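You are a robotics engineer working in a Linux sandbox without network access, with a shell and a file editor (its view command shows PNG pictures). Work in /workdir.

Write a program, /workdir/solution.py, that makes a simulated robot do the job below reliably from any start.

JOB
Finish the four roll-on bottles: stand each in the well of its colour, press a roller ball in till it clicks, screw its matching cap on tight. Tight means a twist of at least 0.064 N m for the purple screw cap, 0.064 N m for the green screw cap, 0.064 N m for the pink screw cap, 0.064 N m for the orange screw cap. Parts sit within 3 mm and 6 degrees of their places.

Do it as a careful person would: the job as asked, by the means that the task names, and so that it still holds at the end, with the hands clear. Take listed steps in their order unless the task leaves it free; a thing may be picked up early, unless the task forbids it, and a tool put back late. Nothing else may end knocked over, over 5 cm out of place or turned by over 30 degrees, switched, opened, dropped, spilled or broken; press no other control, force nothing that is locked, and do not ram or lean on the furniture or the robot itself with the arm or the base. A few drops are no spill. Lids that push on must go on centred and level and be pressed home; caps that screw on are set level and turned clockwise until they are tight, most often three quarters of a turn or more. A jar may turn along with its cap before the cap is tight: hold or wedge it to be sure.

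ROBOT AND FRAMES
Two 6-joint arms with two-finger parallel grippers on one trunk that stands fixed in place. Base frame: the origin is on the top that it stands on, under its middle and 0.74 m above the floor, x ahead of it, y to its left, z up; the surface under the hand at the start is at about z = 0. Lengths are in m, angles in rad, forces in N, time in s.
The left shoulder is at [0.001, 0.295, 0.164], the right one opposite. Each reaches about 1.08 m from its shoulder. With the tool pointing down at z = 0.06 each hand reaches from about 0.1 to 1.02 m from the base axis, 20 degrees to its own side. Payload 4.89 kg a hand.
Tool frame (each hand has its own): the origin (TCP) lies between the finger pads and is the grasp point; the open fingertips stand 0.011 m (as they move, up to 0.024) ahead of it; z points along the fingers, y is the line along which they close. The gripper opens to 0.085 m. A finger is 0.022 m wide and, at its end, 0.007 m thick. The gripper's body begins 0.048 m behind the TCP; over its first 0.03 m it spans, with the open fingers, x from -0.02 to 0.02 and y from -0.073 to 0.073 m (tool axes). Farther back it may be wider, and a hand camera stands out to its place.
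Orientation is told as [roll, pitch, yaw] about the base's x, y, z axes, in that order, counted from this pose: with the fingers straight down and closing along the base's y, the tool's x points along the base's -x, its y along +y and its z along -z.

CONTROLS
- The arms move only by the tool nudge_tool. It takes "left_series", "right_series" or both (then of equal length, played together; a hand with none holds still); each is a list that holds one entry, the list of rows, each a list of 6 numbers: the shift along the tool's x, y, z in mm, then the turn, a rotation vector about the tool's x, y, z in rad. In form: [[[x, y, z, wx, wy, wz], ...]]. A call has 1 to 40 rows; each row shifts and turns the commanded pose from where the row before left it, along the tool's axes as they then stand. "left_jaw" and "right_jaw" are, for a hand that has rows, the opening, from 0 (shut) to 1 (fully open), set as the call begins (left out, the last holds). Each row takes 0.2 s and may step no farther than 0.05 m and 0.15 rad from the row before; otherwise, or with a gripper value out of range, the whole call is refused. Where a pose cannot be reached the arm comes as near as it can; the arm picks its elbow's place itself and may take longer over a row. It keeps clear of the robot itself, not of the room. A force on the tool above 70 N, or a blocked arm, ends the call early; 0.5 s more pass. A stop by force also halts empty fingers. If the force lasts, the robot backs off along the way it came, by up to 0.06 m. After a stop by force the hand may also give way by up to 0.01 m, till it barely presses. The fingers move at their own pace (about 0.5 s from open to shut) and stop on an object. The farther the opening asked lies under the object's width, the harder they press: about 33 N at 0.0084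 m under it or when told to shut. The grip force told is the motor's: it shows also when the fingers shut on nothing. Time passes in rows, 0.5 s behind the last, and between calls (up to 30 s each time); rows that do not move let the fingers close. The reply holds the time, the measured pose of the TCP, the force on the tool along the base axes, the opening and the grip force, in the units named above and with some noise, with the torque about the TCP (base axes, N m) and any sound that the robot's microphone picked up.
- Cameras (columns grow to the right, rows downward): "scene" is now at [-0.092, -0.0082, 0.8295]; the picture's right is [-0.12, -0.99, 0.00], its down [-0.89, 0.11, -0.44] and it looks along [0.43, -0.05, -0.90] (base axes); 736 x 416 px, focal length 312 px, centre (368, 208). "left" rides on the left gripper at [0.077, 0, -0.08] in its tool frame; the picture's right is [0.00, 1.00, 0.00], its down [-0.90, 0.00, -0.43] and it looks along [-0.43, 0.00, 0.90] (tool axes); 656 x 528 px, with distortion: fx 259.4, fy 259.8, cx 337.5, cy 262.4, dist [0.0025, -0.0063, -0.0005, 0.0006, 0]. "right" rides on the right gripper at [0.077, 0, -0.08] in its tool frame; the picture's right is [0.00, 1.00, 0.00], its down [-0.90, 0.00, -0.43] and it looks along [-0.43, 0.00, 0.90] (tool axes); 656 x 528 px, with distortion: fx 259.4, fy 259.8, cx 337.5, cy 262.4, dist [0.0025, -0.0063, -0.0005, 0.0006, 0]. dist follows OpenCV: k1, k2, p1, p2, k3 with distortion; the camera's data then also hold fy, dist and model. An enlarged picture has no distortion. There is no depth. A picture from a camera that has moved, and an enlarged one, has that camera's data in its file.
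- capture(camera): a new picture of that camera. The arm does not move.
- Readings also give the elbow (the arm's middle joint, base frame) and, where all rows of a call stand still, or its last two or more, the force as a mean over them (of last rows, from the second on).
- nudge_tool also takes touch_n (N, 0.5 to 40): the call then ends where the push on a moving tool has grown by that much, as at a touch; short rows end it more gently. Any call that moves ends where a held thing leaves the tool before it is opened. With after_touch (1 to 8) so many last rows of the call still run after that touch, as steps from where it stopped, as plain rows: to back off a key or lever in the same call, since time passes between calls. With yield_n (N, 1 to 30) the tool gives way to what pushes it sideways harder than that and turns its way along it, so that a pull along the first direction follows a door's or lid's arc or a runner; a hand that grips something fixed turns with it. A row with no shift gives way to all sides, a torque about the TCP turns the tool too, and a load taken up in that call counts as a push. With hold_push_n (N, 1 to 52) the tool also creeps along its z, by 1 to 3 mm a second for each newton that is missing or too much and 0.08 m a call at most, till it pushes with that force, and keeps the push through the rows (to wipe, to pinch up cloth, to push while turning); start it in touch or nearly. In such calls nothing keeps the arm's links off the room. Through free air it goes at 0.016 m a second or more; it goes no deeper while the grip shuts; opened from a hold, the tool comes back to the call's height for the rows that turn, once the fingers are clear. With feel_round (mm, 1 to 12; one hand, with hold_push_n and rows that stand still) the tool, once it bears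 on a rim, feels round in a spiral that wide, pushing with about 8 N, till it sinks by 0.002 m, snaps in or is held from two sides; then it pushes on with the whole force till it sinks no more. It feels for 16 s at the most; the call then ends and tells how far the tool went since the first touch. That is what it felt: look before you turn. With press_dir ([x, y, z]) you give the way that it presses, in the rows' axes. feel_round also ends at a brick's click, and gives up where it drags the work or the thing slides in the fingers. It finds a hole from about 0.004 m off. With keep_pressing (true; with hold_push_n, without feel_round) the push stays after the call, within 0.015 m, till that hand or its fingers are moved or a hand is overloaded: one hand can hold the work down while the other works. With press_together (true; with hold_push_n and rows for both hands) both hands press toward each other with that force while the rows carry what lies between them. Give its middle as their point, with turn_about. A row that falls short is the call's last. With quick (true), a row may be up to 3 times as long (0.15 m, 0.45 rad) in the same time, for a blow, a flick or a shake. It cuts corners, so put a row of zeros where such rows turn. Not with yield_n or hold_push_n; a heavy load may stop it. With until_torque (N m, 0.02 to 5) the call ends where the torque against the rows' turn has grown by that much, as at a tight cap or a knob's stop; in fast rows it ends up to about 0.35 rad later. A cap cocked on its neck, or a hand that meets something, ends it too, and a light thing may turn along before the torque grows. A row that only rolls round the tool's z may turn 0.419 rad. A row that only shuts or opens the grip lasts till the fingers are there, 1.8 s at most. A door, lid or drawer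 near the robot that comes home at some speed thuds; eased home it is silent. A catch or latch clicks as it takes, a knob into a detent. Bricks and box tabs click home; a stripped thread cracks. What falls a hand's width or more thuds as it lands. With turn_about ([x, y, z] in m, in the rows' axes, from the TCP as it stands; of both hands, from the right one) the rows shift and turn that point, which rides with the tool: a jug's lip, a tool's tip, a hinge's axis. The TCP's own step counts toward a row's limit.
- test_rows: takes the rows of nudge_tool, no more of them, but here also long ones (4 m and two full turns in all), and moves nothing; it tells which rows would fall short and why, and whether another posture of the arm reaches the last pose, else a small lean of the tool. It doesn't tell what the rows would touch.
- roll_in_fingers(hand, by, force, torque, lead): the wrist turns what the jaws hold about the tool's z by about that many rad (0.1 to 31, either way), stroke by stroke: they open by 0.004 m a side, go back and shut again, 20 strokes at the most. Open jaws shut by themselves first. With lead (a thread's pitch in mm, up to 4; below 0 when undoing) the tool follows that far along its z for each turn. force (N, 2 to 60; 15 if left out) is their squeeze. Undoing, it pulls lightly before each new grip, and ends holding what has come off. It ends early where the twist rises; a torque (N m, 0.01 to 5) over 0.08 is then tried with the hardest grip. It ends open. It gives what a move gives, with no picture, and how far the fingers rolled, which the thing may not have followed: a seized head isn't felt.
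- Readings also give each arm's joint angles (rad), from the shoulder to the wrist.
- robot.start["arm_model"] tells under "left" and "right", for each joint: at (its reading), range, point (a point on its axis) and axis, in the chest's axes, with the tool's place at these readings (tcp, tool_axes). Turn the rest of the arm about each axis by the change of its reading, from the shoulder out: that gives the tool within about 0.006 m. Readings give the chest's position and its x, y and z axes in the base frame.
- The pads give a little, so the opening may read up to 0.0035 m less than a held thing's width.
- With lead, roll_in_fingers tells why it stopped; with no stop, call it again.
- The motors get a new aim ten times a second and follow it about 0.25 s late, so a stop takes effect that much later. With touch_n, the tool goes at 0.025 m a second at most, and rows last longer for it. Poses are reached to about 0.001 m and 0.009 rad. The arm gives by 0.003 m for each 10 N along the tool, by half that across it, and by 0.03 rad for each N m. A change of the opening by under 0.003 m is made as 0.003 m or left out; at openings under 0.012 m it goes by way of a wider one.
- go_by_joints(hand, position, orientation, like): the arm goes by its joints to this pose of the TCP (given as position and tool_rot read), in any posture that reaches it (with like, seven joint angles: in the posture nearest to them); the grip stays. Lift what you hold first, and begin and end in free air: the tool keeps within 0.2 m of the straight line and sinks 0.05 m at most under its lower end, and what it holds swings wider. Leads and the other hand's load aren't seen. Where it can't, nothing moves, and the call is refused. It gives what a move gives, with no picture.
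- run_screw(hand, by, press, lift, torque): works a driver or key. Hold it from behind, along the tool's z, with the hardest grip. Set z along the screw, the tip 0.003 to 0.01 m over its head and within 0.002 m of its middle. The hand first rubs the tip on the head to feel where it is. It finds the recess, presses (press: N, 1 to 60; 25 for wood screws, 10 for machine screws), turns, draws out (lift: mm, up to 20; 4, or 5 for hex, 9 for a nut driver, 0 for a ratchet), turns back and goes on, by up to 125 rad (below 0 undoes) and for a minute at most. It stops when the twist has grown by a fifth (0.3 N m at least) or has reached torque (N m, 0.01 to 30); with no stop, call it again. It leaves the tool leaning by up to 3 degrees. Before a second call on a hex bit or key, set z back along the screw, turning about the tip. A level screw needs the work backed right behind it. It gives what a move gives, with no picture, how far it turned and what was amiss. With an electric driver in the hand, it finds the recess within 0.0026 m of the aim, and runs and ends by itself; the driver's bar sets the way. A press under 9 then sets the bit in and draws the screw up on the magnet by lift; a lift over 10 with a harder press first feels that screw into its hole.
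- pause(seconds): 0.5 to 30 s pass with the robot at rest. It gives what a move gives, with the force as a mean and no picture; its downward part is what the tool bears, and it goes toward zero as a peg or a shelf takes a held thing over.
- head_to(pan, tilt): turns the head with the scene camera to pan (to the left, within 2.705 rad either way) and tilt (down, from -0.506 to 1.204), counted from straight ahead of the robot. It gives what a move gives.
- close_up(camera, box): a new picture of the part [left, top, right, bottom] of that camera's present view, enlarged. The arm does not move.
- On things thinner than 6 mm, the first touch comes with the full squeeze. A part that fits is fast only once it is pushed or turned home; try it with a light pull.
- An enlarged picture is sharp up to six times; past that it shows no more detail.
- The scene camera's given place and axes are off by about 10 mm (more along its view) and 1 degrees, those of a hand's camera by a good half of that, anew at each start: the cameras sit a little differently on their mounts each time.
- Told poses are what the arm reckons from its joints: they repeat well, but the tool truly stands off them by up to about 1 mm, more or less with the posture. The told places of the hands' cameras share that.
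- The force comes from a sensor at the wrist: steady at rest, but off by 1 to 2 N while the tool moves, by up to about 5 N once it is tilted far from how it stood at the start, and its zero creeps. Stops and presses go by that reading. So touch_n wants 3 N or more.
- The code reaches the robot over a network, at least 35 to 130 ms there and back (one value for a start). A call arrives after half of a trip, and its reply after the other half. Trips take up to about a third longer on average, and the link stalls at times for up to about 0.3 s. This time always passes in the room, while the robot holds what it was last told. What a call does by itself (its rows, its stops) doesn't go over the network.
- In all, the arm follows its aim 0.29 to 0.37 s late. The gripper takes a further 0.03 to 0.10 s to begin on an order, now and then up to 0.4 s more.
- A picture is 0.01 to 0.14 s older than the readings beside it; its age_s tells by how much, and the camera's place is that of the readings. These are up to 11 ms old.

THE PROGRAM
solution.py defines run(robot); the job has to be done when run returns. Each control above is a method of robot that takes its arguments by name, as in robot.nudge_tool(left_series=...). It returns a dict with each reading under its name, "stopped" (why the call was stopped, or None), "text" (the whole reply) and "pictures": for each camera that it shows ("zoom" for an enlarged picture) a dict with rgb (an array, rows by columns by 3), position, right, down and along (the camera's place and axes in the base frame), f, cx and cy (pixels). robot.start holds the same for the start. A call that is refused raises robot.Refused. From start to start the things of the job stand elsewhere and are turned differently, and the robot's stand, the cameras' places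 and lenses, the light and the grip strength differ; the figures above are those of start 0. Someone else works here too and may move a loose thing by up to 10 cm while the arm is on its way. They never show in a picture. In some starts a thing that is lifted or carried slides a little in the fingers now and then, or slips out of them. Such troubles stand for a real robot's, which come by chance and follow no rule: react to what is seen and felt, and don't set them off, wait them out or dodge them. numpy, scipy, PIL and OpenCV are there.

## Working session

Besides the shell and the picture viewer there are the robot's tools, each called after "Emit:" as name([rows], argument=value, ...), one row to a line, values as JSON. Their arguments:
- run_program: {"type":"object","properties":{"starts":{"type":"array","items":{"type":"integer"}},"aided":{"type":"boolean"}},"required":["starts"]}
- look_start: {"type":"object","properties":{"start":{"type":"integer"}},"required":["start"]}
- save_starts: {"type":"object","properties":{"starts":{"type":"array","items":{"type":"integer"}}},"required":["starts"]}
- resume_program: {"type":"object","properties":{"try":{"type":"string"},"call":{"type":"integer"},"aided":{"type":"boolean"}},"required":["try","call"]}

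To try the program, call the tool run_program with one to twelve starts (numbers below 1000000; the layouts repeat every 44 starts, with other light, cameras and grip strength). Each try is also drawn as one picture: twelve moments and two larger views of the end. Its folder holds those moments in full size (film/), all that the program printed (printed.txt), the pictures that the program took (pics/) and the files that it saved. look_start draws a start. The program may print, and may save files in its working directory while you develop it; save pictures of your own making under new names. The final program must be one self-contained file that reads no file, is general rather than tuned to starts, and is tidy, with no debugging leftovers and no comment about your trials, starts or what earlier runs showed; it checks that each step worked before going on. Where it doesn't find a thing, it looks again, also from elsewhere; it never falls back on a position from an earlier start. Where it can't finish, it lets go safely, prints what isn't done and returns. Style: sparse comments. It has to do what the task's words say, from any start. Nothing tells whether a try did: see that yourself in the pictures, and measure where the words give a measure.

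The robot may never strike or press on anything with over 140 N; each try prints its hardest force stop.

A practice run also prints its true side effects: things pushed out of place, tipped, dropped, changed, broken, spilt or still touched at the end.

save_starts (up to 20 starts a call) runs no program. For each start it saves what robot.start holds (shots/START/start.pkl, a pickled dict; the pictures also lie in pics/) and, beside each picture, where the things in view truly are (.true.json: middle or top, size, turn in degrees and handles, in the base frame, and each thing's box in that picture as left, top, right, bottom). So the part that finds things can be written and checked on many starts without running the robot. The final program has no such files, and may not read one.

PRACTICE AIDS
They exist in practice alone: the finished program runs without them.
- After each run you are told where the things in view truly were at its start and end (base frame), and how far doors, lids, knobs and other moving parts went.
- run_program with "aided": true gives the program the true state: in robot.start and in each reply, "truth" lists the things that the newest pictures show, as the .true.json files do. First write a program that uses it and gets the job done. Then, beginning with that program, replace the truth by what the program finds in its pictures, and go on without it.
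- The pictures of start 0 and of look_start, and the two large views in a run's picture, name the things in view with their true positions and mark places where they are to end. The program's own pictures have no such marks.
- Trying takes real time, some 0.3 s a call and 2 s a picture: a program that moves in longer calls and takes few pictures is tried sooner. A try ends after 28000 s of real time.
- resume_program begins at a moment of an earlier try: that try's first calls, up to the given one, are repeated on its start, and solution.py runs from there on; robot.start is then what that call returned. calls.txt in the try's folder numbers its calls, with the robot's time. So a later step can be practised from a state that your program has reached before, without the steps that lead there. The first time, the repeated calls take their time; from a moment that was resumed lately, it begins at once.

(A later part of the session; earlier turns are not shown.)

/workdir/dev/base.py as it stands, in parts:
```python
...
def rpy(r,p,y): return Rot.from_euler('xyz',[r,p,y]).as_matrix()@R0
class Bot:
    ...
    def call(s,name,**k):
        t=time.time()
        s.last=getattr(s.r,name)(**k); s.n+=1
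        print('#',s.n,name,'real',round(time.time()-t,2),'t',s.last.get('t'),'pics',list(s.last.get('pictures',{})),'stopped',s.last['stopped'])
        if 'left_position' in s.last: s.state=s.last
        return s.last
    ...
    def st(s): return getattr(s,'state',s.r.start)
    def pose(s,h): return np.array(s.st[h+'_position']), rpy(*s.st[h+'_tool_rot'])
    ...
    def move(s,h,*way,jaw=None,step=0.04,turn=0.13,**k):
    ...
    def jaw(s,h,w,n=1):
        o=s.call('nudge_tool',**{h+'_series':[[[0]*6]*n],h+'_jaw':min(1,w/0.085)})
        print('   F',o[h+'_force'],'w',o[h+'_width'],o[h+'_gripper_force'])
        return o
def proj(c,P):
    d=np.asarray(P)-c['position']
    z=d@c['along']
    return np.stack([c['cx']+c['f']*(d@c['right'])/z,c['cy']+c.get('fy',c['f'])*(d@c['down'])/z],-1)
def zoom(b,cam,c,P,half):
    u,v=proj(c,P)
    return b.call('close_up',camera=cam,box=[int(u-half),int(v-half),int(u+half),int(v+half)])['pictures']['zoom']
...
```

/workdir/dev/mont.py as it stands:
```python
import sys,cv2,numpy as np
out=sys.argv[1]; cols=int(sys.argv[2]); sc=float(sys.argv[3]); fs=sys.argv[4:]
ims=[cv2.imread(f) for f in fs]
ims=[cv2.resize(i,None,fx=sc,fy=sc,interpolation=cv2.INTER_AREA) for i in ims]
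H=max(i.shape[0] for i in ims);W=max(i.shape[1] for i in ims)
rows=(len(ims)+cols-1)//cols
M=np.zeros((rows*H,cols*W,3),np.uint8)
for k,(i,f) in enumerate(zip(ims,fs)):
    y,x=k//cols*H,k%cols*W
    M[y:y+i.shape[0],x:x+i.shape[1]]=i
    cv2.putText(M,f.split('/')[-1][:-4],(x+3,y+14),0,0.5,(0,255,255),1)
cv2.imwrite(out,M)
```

View /workdir/dev/m.png

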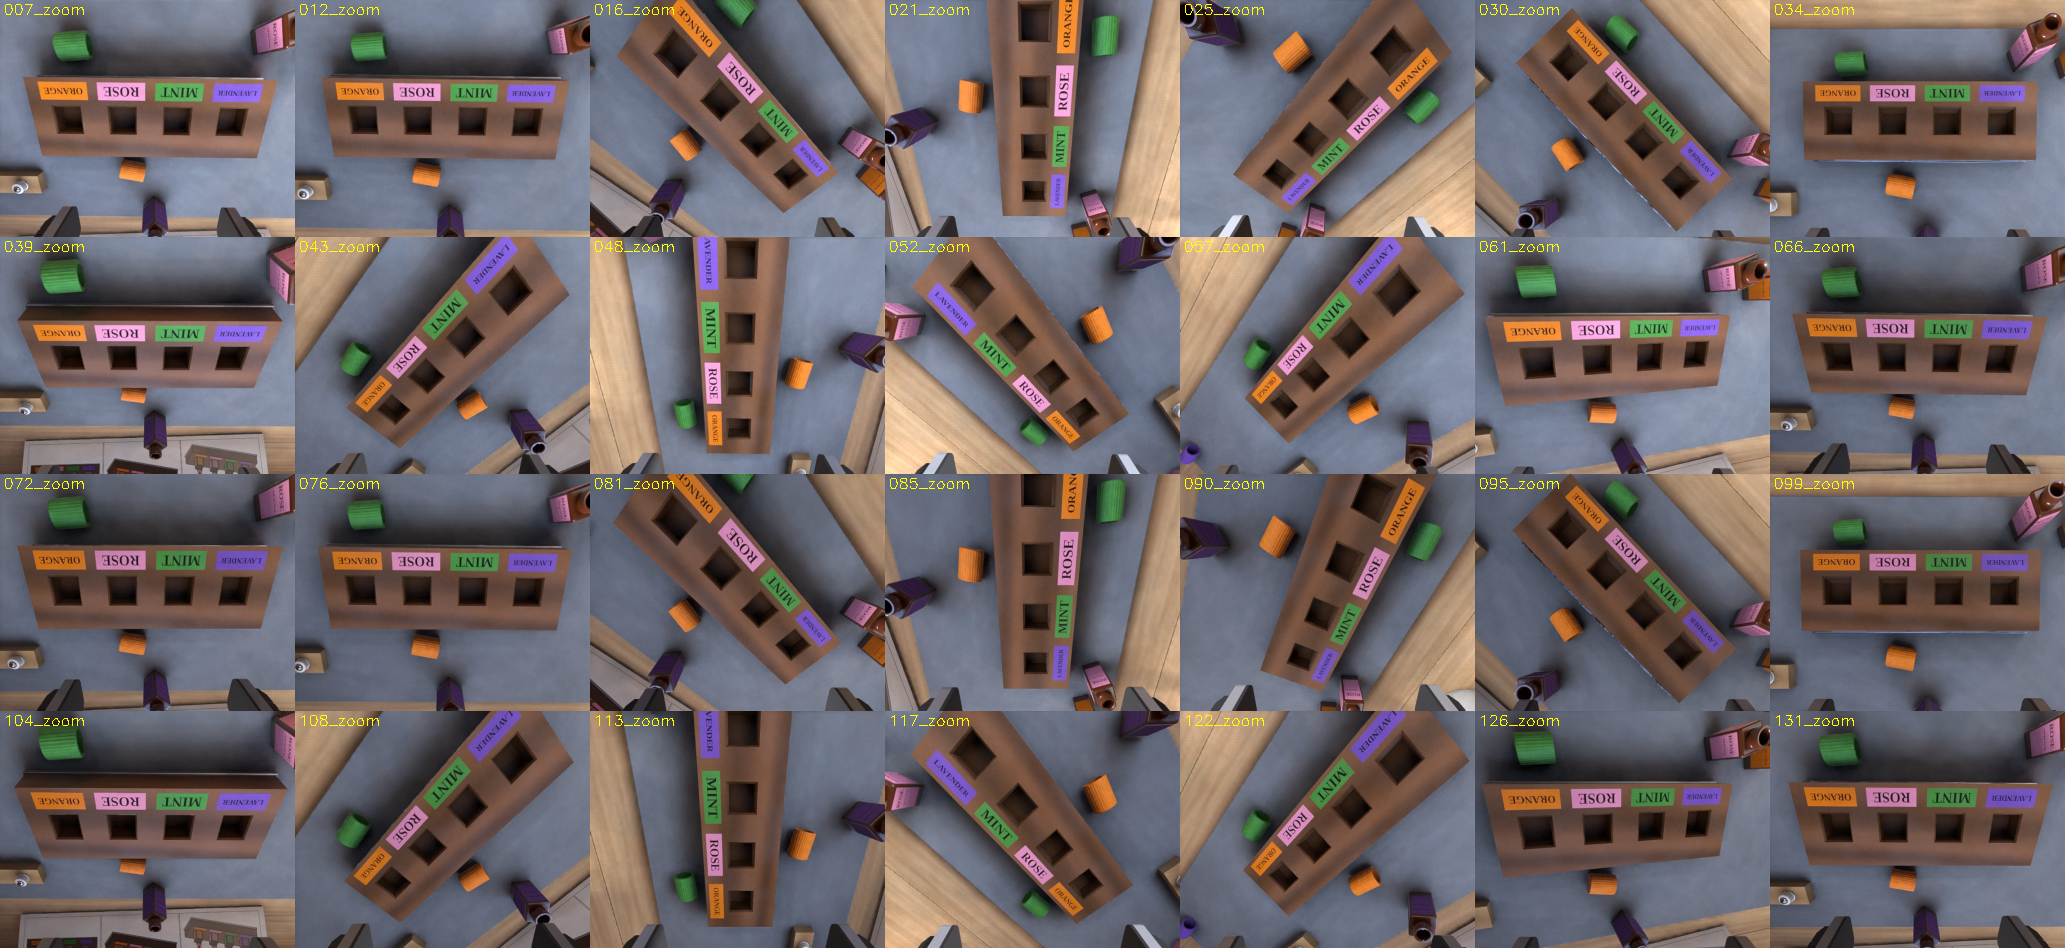

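```bash
cd /workdir; cat > dev/c1.py <<'E'
import sys; sys.path.insert(0,'dev')
from base import *
from scipy.optimize import least_squares
from scipy.ndimage import map_coordinates
L=pickle.load(open('runs/007_start0/cal0.pkl','rb'))
for l in L[:2]+L[14:16]+L[5:7]:
    h=l['h'];p=np.array(l['state'][h+'_position']);R=rpy(*l['state'][h+'_tool_rot']);c=l['zoom']
    print(h,R.T@(c['position']-p),R.T@c['right'],R.T@c['along'],c['f'],c['cx'],c['cy'])
c=L[6]['zoom']
a=np.radians(-75);u=np.array([np.cos(a),np.sin(a),0]);v=np.array([-u[1],u[0],0]);o=np.array([.294,-.034,.048])
X,Y=np.meshgrid(np.arange(-140,140,0.2),np.arange(60,-60,-0.2))
P=o+X[...,None]*u/1000+Y[...,None]*v/1000
uv=proj(c,P).astype(np.float32)
im=cv2.remap(c['rgb'],uv[...,0]-.5,uv[...,1]-.5,cv2.INTER_CUBIC)[...,::-1].copy()
for x in range(0,1400,50): cv2.line(im,(x,0),(x,8),(0,255,255))
cv2.imwrite('dev/m.png',im)
E
python3 dev/c1.py
```

```text
right [ 0.07776155  0.00087627 -0.07932228] [ 1.03355605e-03  9.99977191e-01 -7.98966844e-04] [-0.42913472  0.00107994  0.90317132] 421.2 332.6 368.7
right [ 0.07768308  0.0011658  -0.07942236] [ 7.17737535e-04  9.99995128e-01 -6.99282612e-04] [-0.42901212  0.00100963  0.90327144] 634.1 332.0 420.8
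left [ 0.07725329 -0.00023359 -0.08034628] [ 4.71259977e-05  9.99921246e-01 -6.00070990e-04] [-4.29673803e-01  4.74307396e-04  9.03045214e-01] 421.0 329.2 372.0
left [ 7.73606203e-02 -8.60607805e-05 -8.06454402e-02] [-4.67622432e-04  9.99936339e-01  9.90649539e-05] [-4.30968657e-01 -2.67177784e-04  9.02439868e-01] 633.9 329.4 423.2
right [ 0.07778215  0.00093318 -0.07922327] [ 3.83281708e-04  1.00000706e+00 -1.03227972e-03] [-0.43029609  0.00104072  0.90264433] 526.2 331.4 396.2
right [ 0.07778205  0.00110604 -0.07922568] [ 4.37487233e-04  9.99953365e-01 -2.93793569e-04] [-4.30422445e-01  4.14149287e-04  9.02591739e-01] 526.2 331.4 394.2
```

View /workdir/dev/m.png

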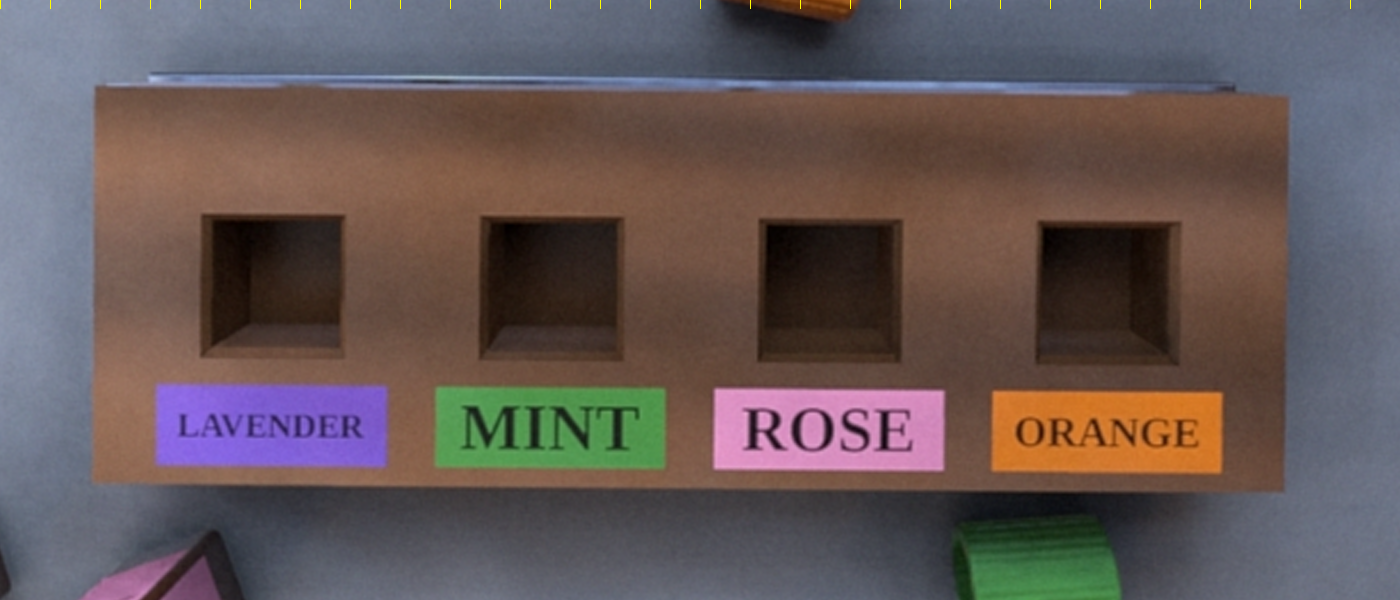

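```bash
cd /workdir; cat > dev/c2.py <<'E'
import sys; sys.path.insert(0,'dev')
from base import *
from scipy.optimize import least_squares
from scipy.ndimage import map_coordinates, gaussian_filter
np.set_printoptions(suppress=True,precision=4,linewidth=200)
L=pickle.load(open(sys.argv[1] if len(sys.argv)>1 else 'runs/007_start0/cal0.pkl','rb'))
G0=np.array([56,46,16,-28,29,0.0,0.0])
def model(G,n=9):
    pitch,lw,lh,ly,ww,lz,wy=G
    P=[];T=[];K=[]
    t=np.linspace(-.38,.38,n)
    for i in range(4):
        x=(i-1.5)*pitch
        for k,(cx,cy,w,h,z) in enumerate([(x,ly,lw,lh,lz),(x,wy,ww,ww,0)]):
            for s in(-1,1):
                P+=[[cx+a*w,cy+s*h/2,z] for a in t];T+=[[1,0,0]]*n;K+=[k]*n
                P+=[[cx+s*w/2,cy+a*h,z] for a in t];T+=[[0,1,0]]*n;K+=[k]*n
    for s in(-1,1):
        P+=[[s*120,a*80,0] for a in t];T+=[[0,1,0]]*n;K+=[2]*n
    return np.array(P)/1000,np.array(T,float),np.array(K)
def cam(c,m):
    A=np.stack([c['right'],c['down'],c['along']],1); U,_,V=np.linalg.svd(A);A=U@V
    d=dict(c); d['position']=c['position']+A@m[:3]; A=A@Rot.from_rotvec(m[3:6]).as_matrix()
    d['right'],d['down'],d['along']=A.T
    if len(m)>6: d['f']=c['f']*(1+m[6])
    return d
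def world(b,P): return P@Rot.from_rotvec([0,0,b[3]]).as_matrix().T+b[:3]
def measure(c,b,G,r):
    P,T,K=model(G); uv=proj(c,world(b,P)); t=proj(c,world(b,P+T*1e-4))-uv; t/=np.linalg.norm(t,axis=1)[:,None]; n=t[:,::-1]*[1,-1]
    s=np.arange(-r,r+.01,.25); im=(c['rgb']/255.)
    S=uv[:,None,None]+s[None,:,None,None]*n[:,None,None]+np.array([-1,0,1])[None,None,:,None]*t[:,None,None]-.5
    pr=np.stack([map_coordinates(im[...,k],[S[...,1],S[...,0]],order=1).mean(2) for k in range(3)],-1)
    g=np.linalg.norm(gaussian_filter(pr,(0,3,0),order=(0,1,0)),axis=2)
    j=g[:,1:-1].argmax(1)+1; i=np.arange(len(j)); a,m,e=g[i,j-1],g[i,j],g[i,j+1]
    off=s[j]+.25*np.clip((a-e)/(2*(a-2*m+e)-1e-12),-1,1)
    ok=(uv[:,0]>r+2)&(uv[:,0]<654-r)&(uv[:,1]>r+2)&(uv[:,1]<525-r)&(m>.004)&(abs(off)<r-.6)
    return uv+off[:,None]*n,n,ok,K
for h in('right','left'):
    V=[l['zoom'] for l in L if l['h']==h]
    b=np.array([.294,-.034,.048,np.radians(-75)]);m=np.zeros(7);G=G0.copy()
    for it,r in enumerate((12,8,5,3,3)):
        M=[measure(cam(c,m),b,G,r) for c in V]
        def unpack(x): return x[:4],np.r_[x[4:10],x[10] if it>2 else 0],(np.r_[56,x[11:15],0,0] if it>2 else G0)
        def res(x,sep=False):
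            b,m,G=unpack(x);P=world(b,model(G)[0])
            R=[((proj(cam(c,m),P)-q)*n).sum(1)[ok&((K==0)|(it>2))] for c,(q,n,ok,K) in zip(V,M)]
            return R if sep else np.concatenate(R)
        s=least_squares(res,np.r_[b,m,G[1:5]],loss='soft_l1',f_scale=.3,x_scale='jac'); b,m,G=unpack(s.x)
    print(h,'block',b[:3]*1000,np.degrees(b[3]),'mount mm',m[:3]*1000,'deg',np.degrees(m[3:6]),'f',m[6],'G',G)
    print('  rms',[round(float(np.median(abs(r))),2) for r in res(s.x,True)])
    for c,(q,n,ok,K) in zip(V,M):
        def r2(x):
            return ((proj(cam(c,m),world(b+x,model(G)[0]))-q)*n).sum(1)[ok&(K<2)]
        s2=least_squares(r2,np.zeros(4),loss='soft_l1',f_scale=.3,x_scale='jac'); print('   ',(s2.x*1000).round(2),np.median(abs(s2.fun)).round(2))
E
python3 dev/c2.py
```

```text
right block [291.576  -33.9123  48.2181] -73.92361010393812 mount mm [-0.2119  0.4531 -1.1449] deg [ 0.5149 -0.3138  0.0446] f 1.537846281715917e-05 G [ 56.      46.2135  15.7005 -28.2116  29.0425   0.       0.    ]
  rms [1.0, 1.01, 1.02, 0.93, 0.89, 0.87, 1.01, 0.99, 0.94, 0.93, 0.95, 0.81, 0.98, 0.96]
    [-0.08  0.1   0.36  2.71] 1.0
    [-0.15  0.11  0.51  0.14] 0.94
    [-0.09  0.14  0.27  0.65] 0.93
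    [ 0.01  0.09 -0.24 -0.67] 0.9
    [ 0.01  0.05 -0.04 -0.55] 0.85
    [ 0.09  0.1   0.13 -0.29] 0.82
    [ 0.07  0.25  0.52 -0.3 ] 0.87
    [ 0.02  0.04  0.06 -4.22] 0.87
    [ 0.03 -0.03 -0.41  0.44] 0.95
    [-0.12  0.08 -0.14  1.59] 0.95
    [-0.05 -0.03  0.05  0.5 ] 0.94
    [ 0.14 -0.24 -0.45  1.47] 0.77
    [-0.14  0.02  0.17  0.5 ] 0.92
    [-0.08 -0.04  0.24  2.08] 0.91
left block [293.9806 -34.8492  47.8315] -75.2255897502822 mount mm [-5.1967  1.6236  7.0345] deg [0.2802 0.3895 0.1527] f -0.0036032440466303634 G [ 56.      46.2394  16.2313 -27.9552  28.9784   0.       0.    ]
  rms [0.18, 0.41, 0.15, 0.13, 0.26, 0.28, 0.09, 0.23, 0.31, 0.3, 0.23, 0.23, 0.28, 0.11]
    [ 0.04 -0.1  -0.08  0.01] 0.09
    [ 0.15 -0.07  0.59 -0.23] 0.08
    [-0.07  0.03  0.11  0.52] 0.09
    [-0.04  0.08 -0.08  0.08] 0.12
    [ 0.09 -0.14 -0.04 -0.44] 0.1
    [-0.01 -0.03  0.51  0.4 ] 0.09
    [ 0.02  0.02  0.03 -0.09] 0.09
    [-0.14  0.08  0.14  0.55] 0.11
    [-0.07  0.21 -0.26 -0.42] 0.08
    [-0.17  0.03 -0.03 -0.3 ] 0.11
    [-0.12 -0.12 -0.13  0.14] 0.11
    [-0.01  0.16  0.08 -0.56] 0.1
    [ 0.2   0.07 -0.17  0.12] 0.11
    [ 0.05 -0.02  0.03 -0.24] 0.11
```

```bash
cd /workdir; python3 - <<'E'
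import re
s=open('dev/c2.py').read()
s=s.replace("    for it,r in enumerate((12,8,5,3,3)):","""    def cents(c):
        hsv=cv2.cvtColor(c['rgb'],cv2.COLOR_RGB2HSV);H,S,Vv=[hsv[...,i].astype(int) for i in range(3)];out=[]
        for i,mk in enumerate([(H>120)&(H<140)&(S>100),(H>45)&(H<75)&(S>80),(H>145)&(H<170)&(S>60),(H>8)&(H<22)&(S>190)]):
            p=proj(c,world(b,np.array([(i-1.5)*.056,-.028,0])))
            cs=[cv2.moments(cv2.convexHull(k)) for k in cv2.findContours(mk.astype(np.uint8),cv2.RETR_EXTERNAL,cv2.CHAIN_APPROX_SIMPLE)[0] if cv2.contourArea(k)>800]
            cs=[np.array([k['m10'],k['m01']])/k['m00'] for k in cs]
            out.append(min(cs,key=lambda q:np.linalg.norm(q-p)))
        return np.array(out)
    C=[cents(c) for c in V]; LP=np.array([[(i-1.5)*.056,-.028,0] for i in range(4)])
    s=least_squares(lambda x:np.concatenate([(proj(cam(c,x[4:]),world(x[:4],LP))-k).ravel() for c,k in zip(V,C)]),np.r_[b,m[:6]],loss='cauchy',x_scale='jac');b=s.x[:4];m[:6]=s.x[4:]
    for it,r in enumerate((6,5,4,3,3)):""")
s=s.replace("x[10] if it>2 else 0","0")
open('dev/c2.py','w').write(s)
E
python3 dev/c2.py
```

```text
right block [294.0084 -33.7758  48.0637] -75.38812166298442 mount mm [ 0.007   0.0684 -1.1184] deg [ 0.435  -0.3113 -0.1858] f 0.0 G [ 56.      46.2728  16.2699 -27.982   28.9419   0.       0.    ]
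  rms [0.2, 0.15, 0.16, 0.13, 0.12, 0.11, 0.26, 0.2, 0.13, 0.11, 0.15, 0.47, 0.15, 0.2]
    [-0.07 -0.07  0.1   0.3 ] 0.11
    [-0.05 -0.05  0.22 -0.15] 0.1
    [-0.02  0.08  0.05 -0.01] 0.09
    [-0.02 -0.06  0.08  0.15] 0.11
    [0.04 0.06 0.05 0.25] 0.09
    [0.02 0.02 0.01 0.8 ] 0.07
    [-0.06  0.13  0.31  0.57] 0.08
    [-0.06 -0.05 -0.   -1.62] 0.15
    [ 0.02  0.03 -0.12 -0.26] 0.08
    [0.02 0.03 0.07 0.27] 0.09
    [0.   0.04 0.25 0.34] 0.1
    [0.34 0.02 0.06 0.24] 0.1
    [-0.02 -0.01  0.15 -0.52] 0.12
    [ 0.04 -0.13  0.1   0.07] 0.1
left block [293.9907 -34.8469  47.8017] -75.24656897946035 mount mm [-5.2466  1.7297  6.3603] deg [0.3082 0.3942 0.1763] f 0.0 G [ 56.      46.2355  16.2371 -27.9593  28.9776   0.       0.    ]
  rms [0.18, 0.38, 0.16, 0.13, 0.25, 0.25, 0.1, 0.23, 0.37, 0.32, 0.27, 0.21, 0.31, 0.11]
    [ 0.02 -0.1   0.02  0.02] 0.09
    [ 0.22 -0.03  0.35 -0.16] 0.08
    [-0.07  0.01  0.16  0.32] 0.1
    [-0.04  0.07 -0.05 -0.05] 0.11
    [ 0.1  -0.16  0.04 -0.45] 0.08
    [-0.02 -0.04  0.41  0.28] 0.09
    [ 0.01  0.02 -0.08 -0.12] 0.09
    [-0.09  0.1   0.11  0.5 ] 0.12
    [-0.08  0.22 -0.22 -0.22] 0.08
    [-0.18  0.04 -0.02 -0.18] 0.09
    [-0.15 -0.11 -0.1   0.06] 0.1
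    [-0.    0.16  0.05 -0.2 ] 0.09
    [ 0.22  0.08 -0.21  0.06] 0.1
    [ 0.03 -0.03  0.12 -0.24] 0.11
```

```bash
cd /workdir; cat >> dev/base.py <<'E'
def down(b,h,d,n=4,step=0.002,**k):
    p,R=b.pose(h)
    o=b.move(h,(p-[0,0,d],R),step=step,touch_n=n,**k)
    print('   at',o[h+'_position'],[l for l in o['text'].split('\n') if not l.startswith(('left','right','chest','head','t:'))],[k for k in o if not k.startswith(('left','right'))])
    return o
def fine(b,h,p,R):
    b.move(h,(np.array(p),R)); b.move(h,(np.array(p),R))
def say(o): print('   SAY',[l for l in o['text'].split('\n') if not l.startswith(('left','right','chest','head'))])
def lookat(P,d,az,el):
    # tool pose whose camera, d away at bearing az and elevation el, sees P above the fingers
    ray=-np.array([np.cos(az)*np.cos(el),np.sin(az)*np.cos(el),np.sin(el)])
    R=rpy(0,0,az+np.pi)@Rot.from_rotvec([0,-(np.pi/2-el)+0.2,0]).as_matrix()
    return np.array(P)-ray*d-R@[0.077,0,-0.08],R
def snap(b,h,P,half=50):
    c=b.call('capture',camera=h)['pictures'][h]
    return zoom(b,h,c,P,half)
def tcpshot(b,h): return b.call('close_up',camera=h,box=[270,230,405,345])['pictures']['zoom']
E
cat > dev/e3.py <<'E'
def run(robot):
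    b=Bot(robot)
    def frame(o,a):
        a=np.radians(a);u=np.array([np.cos(a),np.sin(a),0]);v=np.array([-u[1],u[0],0])
        return lambda x,y,z: np.array([o[0],o[1],0])+u*x+v*y+[0,0,z], a+np.pi/2
    FL,aL=frame((.29399,-.03485),-75.25); FR,aR=frame((.29401,-.03378),-75.39)
    b.move('left',([0.45,0.2,0.34],rpy(0,0,0)),([0.3,0.22,0.15],rpy(0,0,0)))
    b.move('right',([0.45,-0.30,0.33],rpy(0,0,0)),([0.35,-0.3,0.25],rpy(0,0,0)))
    for w in(0.085,0.05,0.035,0.02,0):
        b.move('left',([0.3,0.22,0.043],rpy(0,0,0)),jaw=w); down(b,'left',0.03,3,0.001); 
        b.call('pause',seconds=0.5);print(b.st['left_position'],b.st['left_force'],b.st['left_width'])
    R=rpy(0,0,np.radians(-25))
    b.move('left',([0.3,0.2,0.15],R),([0.419,0.008,0.15],R),jaw=0.05)
    fine(b,'left',[0.419,0.008,0.075],R); tcpshot(b,'left')
    b.jaw('left',0.0,3); tcpshot(b,'left')
    R=rpy(0,0,aL)
    b.move('left',([0.419,0.008,0.13],b.pose('left')[1]),(FL(-0.084,0,0.125),R))
    fine(b,'left',FL(-0.084,0,0.116),R); snap(b,'left',FL(-0.084,0,0.06),70)
    down(b,'left',0.05,5)
    b.jaw('left',0.05,2)
    b.move('left',(FL(-0.084,0,0.15),R))
    p,R=lookat(FL(-0.084,0,0.085),0.17,np.radians(105),0.35); print(p)
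    b.move('left',(p+[0,0,0.05],R),(p,R),jaw=0.085)
    snap(b,'left',FL(-0.084,0,0.075),55)
    R=rpy(0,0,aR)
    b.move('right',(FR(0.1675,0.09,0.1),R),jaw=0.03)
    fine(b,'right',FR(0.1675,0.09,0.055),R); tcpshot(b,'right')
    b.jaw('right',0.0,3); tcpshot(b,'right')
    b.move('right',(FR(0.1675,0.09,0.15),R),(FR(-0.084,0,0.15),R))
    fine(b,'right',FR(-0.084,0,0.138),R); tcpshot(b,'right'); snap(b,'left',FL(-0.084,0,0.1),55)
    down(b,'right',0.04,4,0.001); snap(b,'left',FL(-0.084,0,0.095),55)
    for i in range(12):
        p,_=b.pose('right')
        o=b.call('nudge_tool',right_series=[[[0,0,1.0,0,0,0],[0]*6,[0]*6]]); say(o); print(o['right_position'],o['right_force'],o['right_width'])
        if abs(o['right_force'][2])>50: break
    snap(b,'left',FL(-0.084,0,0.095),55)
    b.move('right',(b.pose('right')[0]+[0,0,0.002],R))
    b.jaw('right',0.03,2)
    b.move('right',(FR(-0.084,0,0.15),R)); snap(b,'left',FL(-0.084,0,0.095),55);tcpshot(b,'right')
E
cat dev/base.py dev/e3.py > solution.py
```

```text
(no output)
```

Emit:
run_program(starts=[0], aided=true)

```text
start 0: the program ran to its end; ended at 87 s after 69 calls; force stops 0; side effects: none; picture: runs/008_start0/film.png
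truly, at the start (base frame, m): lavender oil bottle middle [0.419, 0.008, 0.048], turned 155.0 degrees; mint oil bottle middle [0.16, 0.242, 0.048], turned -170.0 degrees; rose oil bottle middle [0.189, 0.057, 0.048], turned -145.0 degrees; orange oil bottle middle [0.183, 0.112, 0.048], turned 33.0 degrees; roller ball middle [0.424, -0.173, 0.031], turned -75.0 degrees; purple screw cap middle [0.322, -0.36, 0.024], turned -87.0 degrees; roller ball middle [0.436, -0.216, 0.031], turned -75.0 degrees; green screw cap middle [0.248, -0.125, 0.024], turned 116.0 degrees; roller ball middle [0.447, -0.26, 0.031], turned -75.0 degrees; pink screw cap middle [0.413, -0.298, 0.024], turned -82.0 degrees; roller ball middle [0.459, -0.303, 0.031], turned -75.0 degrees; orange screw cap middle [0.366, -0.037, 0.024], turned 137.0 degrees; roll-on bottle leaflet middle [0.576, 0.033, 0.133], turned -72.0 degrees; capping block middle [0.294, -0.034, 0.03], turned -75.0 degrees; grey work board middle [0.313, -0.029, 0.014], turned -75.0 degrees
truly, at the end (base frame, m): lavender oil bottle middle [0.273, 0.048, 0.06], turned -165.0 degrees; mint oil bottle middle [0.161, 0.242, 0.048], turned -170.0 degrees; rose oil bottle middle [0.189, 0.057, 0.048], turned -145.0 degrees; orange oil bottle middle [0.183, 0.112, 0.048], turned 33.0 degrees; roller ball middle [0.273, 0.048, 0.098], turned -76.0 degrees; purple screw cap middle [0.319, -0.361, 0.024], turned -165.0 degrees; roller ball middle [0.436, -0.216, 0.031], turned -75.0 degrees; green screw cap middle [0.245, -0.126, 0.024], turned -161.0 degrees; roller ball middle [0.447, -0.26, 0.031], turned -75.0 degrees; pink screw cap middle [0.412, -0.301, 0.024], turned -127.0 degrees; orange screw cap middle [0.363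, -0.037, 0.024], turned -176.0 degrees; capping block middle [0.294, -0.034, 0.03], turned -75.0 degrees; grey work board middle [0.313, -0.029, 0.014], turned -75.0 degrees; roll-on bottle leaflet middle [0.576, 0.033, 0.133], turned -72.0 degrees
d pose now lies on the row's line, as far along as the tool got"] ['stopped', 'text', 't', 'chest position', 'chest axes', 'head pan, tilt', 'stopped in row 18 (right hand)', 'truth', 'pictures']
# 48 capture real 1.41 t None pics ['left'] stopped None
# 49 close_up real 1.02 t None pics ['zoom'] stopped None
# 50 nudge_tool real 5.36 t 68.7 pics [] stopped None
   SAY ['t: 68.7']
[0.272, 0.0473, 0.1234] [-1.1, -0.2, 2.5] 0.014
# 51 nudge_tool real 6.48 t 70.0 pics [] stopped None
   SAY ['t: 70.0']
[0.2721, 0.0474, 0.1234] [-1.3, -1.1, 5.0] 0.014
# 52 nudge_tool real 6.24 t 71.4 pics [] stopped None
   SAY ['t: 71.4']
[0.2722, 0.0476, 0.1233] [-1.2, -1.2, 7.0] 0.014
# 53 nudge_tool real 6.13 t 72.7 pics [] stopped None
   SAY ['t: 72.7']
[0.2726, 0.0481, 0.1231] [-1.7, -1.6, 9.7] 0.014
# 54 nudge_tool real 5.24 t 74.0 pics [] stopped None
   SAY ['t: 74.0']
[0.2727, 0.0478, 0.1231] [-1.9, -0.4, 11.9] 0.014
# 55 nudge_tool real 5.41 t 75.4 pics [] stopped None
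   SAY ['t: 75.4']
[0.273, 0.0483, 0.123] [-2.5, -1.3, 14.1] 0.014
# 56 nudge_tool real 5.13 t 76.7 pics [] stopped None
   SAY ['t: 76.7', 'heard: snap']
[0.2729, 0.0478, 0.1222] [-3.5, -1.1, 14.2] 0.014
# 57 nudge_tool real 3.9 t 78.0 pics [] stopped None
   SAY ['t: 78.0']
[0.2729, 0.0477, 0.1221] [-3.4, -0.6, 16.0] 0.014
# 58 nudge_tool real 5.61 t 79.4 pics [] stopped None
   SAY ['t: 79.4']
[0.2729, 0.0477, 0.1221] [-3.8, -1.4, 18.8] 0.014
# 59 nudge_tool real 5.53 t 80.7 pics [] stopped None
   SAY ['t: 80.7']
[0.273, 0.0479, 0.122] [-4.3, -1.4, 20.9] 0.014
# 60 nudge_tool real 5.6 t 82.1 pics [] stopped None
   SAY ['t: 82.1']
[0.2731, 0.0481, 0.122] [-5.0, -2.2, 23.4] 0.014
# 61 nudge_tool real 5.22 t 83.4 pics [] stopped None
   SAY ['t: 83.4']
[0.2731, 0.0481, 0.122] [-4.7, -2.0, 23.3] 0.014
# 62 capture real 1.36 t None pics ['left'] stopped None
# 63 close_up real 1.08 t None pics ['zoom'] stopped None
# 64 nudge_tool real 4.09 t 84.5 pics [] stopped None
   err mm [ 0.   0.  -1.9] rot [ 0.     0.    -0.004] F [-3.9, -1.7, 20.6] T [-0.1, -0.13, -0.01] w 0.014 32.4
# 65 nudge_tool real 5.18 t 86.2 pics [] stopped None
   F [-1.0, -0.1, -1.0] w 0.0304 0.0
# 66 nudge_tool real 1.71 t 87.2 pics [] stopped None
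   err mm [-0.7 -1.  -9.1] rot [ 0.0005 -0.0019 -0.004 ] F [-1.0, -0.2, 0.0] T [0.03, -0.14, -0.04] w 0.0304 0.2
# 67 capture real 0.97 t None pics ['left'] stopped None
# 68 close_up real 0.86 t None pics ['zoom'] stopped None
# 69 close_up real 0.78 t None pics ['zoom'] stopped None
```

```bash
cd /workdir; head -95 runs/008_start0/printed.txt | cut -c1-420 | grep -v "capture\|close_up"; python3 dev/mont.py dev/m.png 4 0.75 $(ls runs/008_start0/pics/*zoom.png)
```

```text
# 1 nudge_tool real 4.62 t 3.1 pics [] stopped None
   err mm [-0.2  0.7  0.8] rot [-0.    -0.002 -0.002] F [0.1, 0.7, 0.5] T [-0.1, 0.03, 0.01] w 0.0852 0.1
# 2 nudge_tool real 2.48 t 5.3 pics [] stopped None
   err mm [-0.1  0.  -0.4] rot [ 0.002 -0.003 -0.002] F [-1.0, 0.3, -0.2] T [-0.05, -0.16, -0.03] w 0.0852 0.0
# 3 nudge_tool real 2.57 t 6.6 pics [] stopped None
   err mm [-0.6  0.5  0.6] rot [ 0.     0.    -0.002] F [-0.6, 0.6, -0.1] T [-0.1, -0.09, 0.02] w 0.0852 0.0
# 4 nudge_tool real 7.8 t 11.8 pics [] stopped stopped in row 22 (left hand): the force on the tool changed by as much as was asked; the commanded pose now lies on the row's line, as far along as the tool got
   err mm [ 0.7 -0.3  9.5] rot [-0.    -0.002  0.   ] F [-0.4, -0.4, 0.2] T [0.04, -0.09, 0.02] w 0.0852 0.3
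   at [0.3001, 0.2202, 0.0231] ["stopped in row 22 (left hand): the force on the tool changed by as much as was asked; the commanded pose now lies on the row's line, as far along as the tool got"] ['stopped', 'text', 't', 'chest position', 'chest axes', 'head pan, tilt', 'stopped in row 22 (left hand)', 'truth', 'pictures']
# 5 pause real 4.05 t 12.9 pics [] stopped None
[0.3001, 0.2203, 0.0231] [-0.6, -0.4, 0.5] 0.0852
# 6 nudge_tool real 3.88 t 14.5 pics [] stopped None
   err mm [-0.5 -0.3  0.3] rot [-0.     0.007  0.003] F [-0.3, 0.1, -0.2] T [0.0, -0.06, 0.0] w 0.0504 0.0
# 7 nudge_tool real 6.5 t 17.5 pics [] stopped stopped in row 12 (left hand): the force on the tool changed by as much as was asked; the commanded pose now lies on the row's line, as far along as the tool got
   err mm [ 0.5 -0.1 19.9] rot [0. 0. 0.] F [-0.5, 0.1, 0.5] T [-0.01, -0.07, 0.02] w 0.0504 0.0
   at [0.3, 0.2196, 0.0332] ["stopped in row 12 (left hand): the force on the tool changed by as much as was asked; the commanded pose now lies on the row's line, as far along as the tool got"] ['stopped', 'text', 't', 'chest position', 'chest axes', 'head pan, tilt', 'stopped in row 12 (left hand)', 'truth', 'pictures']
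# 8 pause real 4.49 t 18.6 pics [] stopped None
[0.3, 0.2195, 0.0332] [-0.3, -0.1, 0.4] 0.0504
# 9 nudge_tool real 2.25 t 19.5 pics [] stopped None
   err mm [-0.2  0.3 -0.1] rot [-0.002 -0.002  0.005] F [-0.3, -0.3, -0.5] T [0.05, -0.06, 0.0] w 0.0352 0.1
# 10 nudge_tool real 4.5 t 22.1 pics [] stopped stopped in row 10 (left hand): the force on the tool changed by as much as was asked; the commanded pose now lies on the row's line, as far along as the tool got
   err mm [ 0.1 -0.1 22.3] rot [ 0.    -0.    -0.001] F [-0.2, 0.0, -0.6] T [-0.01, -0.05, 0.02] w 0.0352 0.0
   at [0.2999, 0.2202, 0.0352] ["stopped in row 10 (left hand): the force on the tool changed by as much as was asked; the commanded pose now lies on the row's line, as far along as the tool got"] ['stopped', 'text', 't', 'chest position', 'chest axes', 'head pan, tilt', 'stopped in row 10 (left hand)', 'truth', 'pictures']
# 11 pause real 3.95 t 23.2 pics [] stopped None
[0.2999, 0.2202, 0.0352] [-0.4, 0.1, -0.5] 0.0352
# 12 nudge_tool real 3.68 t 24.8 pics [] stopped None
   err mm [-0.2  0.3  0.2] rot [-0.002 -0.002 -0.005] F [0.0, -0.2, -0.4] T [0.02, -0.01, 0.01] w 0.0204 0.1
# 13 nudge_tool real 4.43 t 27.2 pics [] stopped stopped in row 9 (left hand): the force on the tool changed by as much as was asked; the commanded pose now lies on the row's line, as far along as the tool got
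   err mm [ 0.  -0.1 23.2] rot [0.    0.    0.001] F [0.0, -0.2, 0.8] T [0.05, -0.01, 0.01] w 0.0204 0.1
   at [0.2998, 0.2202, 0.0364] ["stopped in row 9 (left hand): the force on the tool changed by as much as was asked; the commanded pose now lies on the row's line, as far along as the tool got"] ['stopped', 'text', 't', 'chest position', 'chest axes', 'head pan, tilt', 'stopped in row 9 (left hand)', 'truth', 'pictures']
# 14 pause real 3.68 t 28.3 pics [] stopped None
[0.2998, 0.2202, 0.0364] [-0.2, -0.3, 0.4] 0.0204
# 15 nudge_tool real 3.23 t 29.9 pics [] stopped None
   err mm [-0.2  0.3  0.4] rot [ 0.005 -0.002  0.003] F [-0.7, -0.5, -0.7] T [0.07, -0.1, 0.0] w 0.0 24.1
# 16 nudge_tool real 5.09 t 32.2 pics [] stopped stopped in row 9 (left hand): the force on the tool changed by as much as was asked; the commanded pose now lies on the row's line, as far along as the tool got
   err mm [ 0.4 -0.1 23. ] rot [0. 0. 0.] F [-0.5, 0.1, -0.5] T [-0.02, -0.07, 0.03] w 0.0 23.8
   at [0.3002, 0.2202, 0.0364] ["stopped in row 9 (left hand): the force on the tool changed by as much as was asked; the commanded pose now lies on the row's line, as far along as the tool got"] ['stopped', 'text', 't', 'chest position', 'chest axes', 'head pan, tilt', 'stopped in row 9 (left hand)', 'truth', 'pictures']
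# 17 pause real 4.14 t 33.3 pics [] stopped None
[0.3002, 0.2202, 0.0364] [-0.5, 0.2, 0.0] 0.0
# 18 nudge_tool real 4.85 t 36.0 pics [] stopped None
   err mm [ 0.3 -0.5 -0.6] rot [ 0.0039  0.0037 -0.0017] F [-0.3, -0.3, -0.2] T [0.04, -0.04, 0.01] w 0.0504 0.0
# 19 nudge_tool real 1.52 t 37.2 pics [] stopped None
   err mm [-0.6 -0.3  0.5] rot [-0.0062 -0.0015 -0.0017] F [-0.7, -0.5, 0.6] T [0.06, -0.11, 0.02] w 0.0504 0.1
# 20 nudge_tool real 1.23 t 38.1 pics [] stopped None
   err mm [ 0.6  0.3 -0.7] rot [ 0.001  -0.0027 -0.0017] F [-0.3, -0.1, 0.6] T [0.02, -0.05, 0.02] w 0.0504 0.1
# 22 nudge_tool real 4.89 t 39.8 pics [] stopped None
   F [-0.2, 0.3, 0.2] w 0.0252 32.5
# 24 nudge_tool real 5.62 t 42.2 pics [] stopped None
   err mm [-0.3 -0.9  1.2] rot [0.0026 0.0059 0.0026] F [0.1, -0.1, -1.2] T [0.03, 0.0, -0.01] w 0.0252 32.8
# 25 nudge_tool real 2.16 t 43.2 pics [] stopped None
   err mm [-0.2  0.3 -0.7] rot [ 0.0003 -0.001   0.0036] F [-0.9, 0.7, 0.2] T [-0.09, -0.11, 0.01] w 0.0252 32.7
# 26 nudge_tool real 1.85 t 44.1 pics [] stopped None
   err mm [-0.1  0.3  0.4] rot [ 0.0005 -0.0019 -0.0064] F [-0.9, 0.3, -0.2] T [-0.05, -0.11, 0.01] w 0.0252 32.6
# 29 nudge_tool real 4.97 t 46.4 pics [] stopped stopped in row 7 (left hand): the force on the tool changed by as much as was asked; the commanded pose now lies on the row's line, as far along as the tool got
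   err mm [ 0.3  0.  40.3] rot [ 0.0053 -0.0007  0.002 ] F [-0.4, 1.4, -0.1] T [0.18, -0.04, 0.04] w 0.0252 33.0
   at [0.2728, 0.0467, 0.1067] ["stopped in row 7 (left hand): the force on the tool changed by as much as was asked; the commanded pose now lies on the row's line, as far along as the tool got"] ['stopped', 'text', 't', 'chest position', 'chest axes', 'head pan, tilt', 'stopped in row 7 (left hand)', 'truth', 'pictures']
# 30 nudge_tool real 3.1 t 47.8 pics [] stopped None
   F [-0.8, -0.4, 0.1] w 0.05 0.0
# 31 nudge_tool real 1.32 t 48.9 pics [] stopped None
   err mm [-0.1 -0.6  0.1] rot [ 0.0046 -0.0019  0.0046] F [-0.4, -0.6, -0.7] T [0.08, -0.06, -0.02] w 0.05 0.1
[0.25934039 0.09588023 0.16712204]
# 32 nudge_tool real 5.65 t 52.2 pics [] stopped None
   err mm [ 2.8 -7.4 39.6] rot [0.0853 0.1529 0.2205] F [-1.0, 1.3, 0.9] T [0.1, -0.06, 0.09] w 0.0852 0.1
# 35 nudge_tool real 3.25 t 54.3 pics [] stopped None
   err mm [-0.3 -0.  -0.2] rot [-0.0005  0.0019  0.003 ] F [-1.1, -0.2, -0.6] T [0.01, -0.21, 0.0] w 0.03 0.0
# 36 nudge_tool real 1.94 t 55.5 pics [] stopped None
   err mm [-0.3  0.1  0. ] rot [ 0.0024 -0.0014 -0.005 ] F [-0.9, 0.2, -0.8] T [-0.08, -0.13, -0.01] w 0.03 0.1
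# 37 nudge_tool real 1.76 t 56.4 pics [] stopped None
   err mm [ 0.7 -0.3  0. ] rot [ 0.0024 -0.0014  0.003 ] F [-0.5, -0.6, -0.3] T [0.05, -0.07, 0.0] w 0.03 0.1
# 39 nudge_tool real 4.94 t 58.0 pics [] stopped None
   F [-0.6, 0.1, -0.4] w 0.014 32.9
# 41 nudge_tool real 7.15 t 60.9 pics [] stopped None
   err mm [-1.   0.3  0. ] rot [-0.0008  0.0029  0.004 ] F [-1.2, -0.2, -0.9] T [0.03, -0.21, -0.03] w 0.014 32.9
# 42 nudge_tool real 2.27 t 61.8 pics [] stopped None
   err mm [ 1.4 -0.1  0.3] rot [ 0.0014  0.0024 -0.006 ] F [-0.3, 0.2, 0.1] T [-0.05, -0.07, 0.0] w 0.014 32.5
# 43 nudge_tool real 2.05 t 62.8 pics [] stopped None
   err mm [-0.5  0.1 -0.2] rot [-0.0002 -0.0073  0.003 ] F [-1.2, -0.3, -0.1] T [0.0, -0.17, -0.02] w 0.014 32.7
# 47 nudge_tool real 11.07 t 67.2 pics [] stopped stopped in row 18 (right hand): the force on the tool changed by as much as was asked; the commanded pose now lies on the row's line, as far along as the tool got
   err mm [-0.3 -0.4 25.7] rot [-0.0005  0.0019 -0.    ] F [-1.0, -0.6, 0.4] T [0.05, -0.13, 0.0] w 0.014 32.7
   at [0.272, 0.0472, 0.1235] ["stopped in row 18 (right hand): the force on the tool changed by as much as was asked; the commanded pose now lies on the row's line, as far along as the tool got"] ['stopped', 'text', 't', 'chest position', 'chest axes', 'head pan, tilt', 'stopped in row 18 (right hand)', 'truth', 'pictures']
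# 50 nudge_tool real 5.36 t 68.7 pics [] stopped None
   SAY ['t: 68.7']
```

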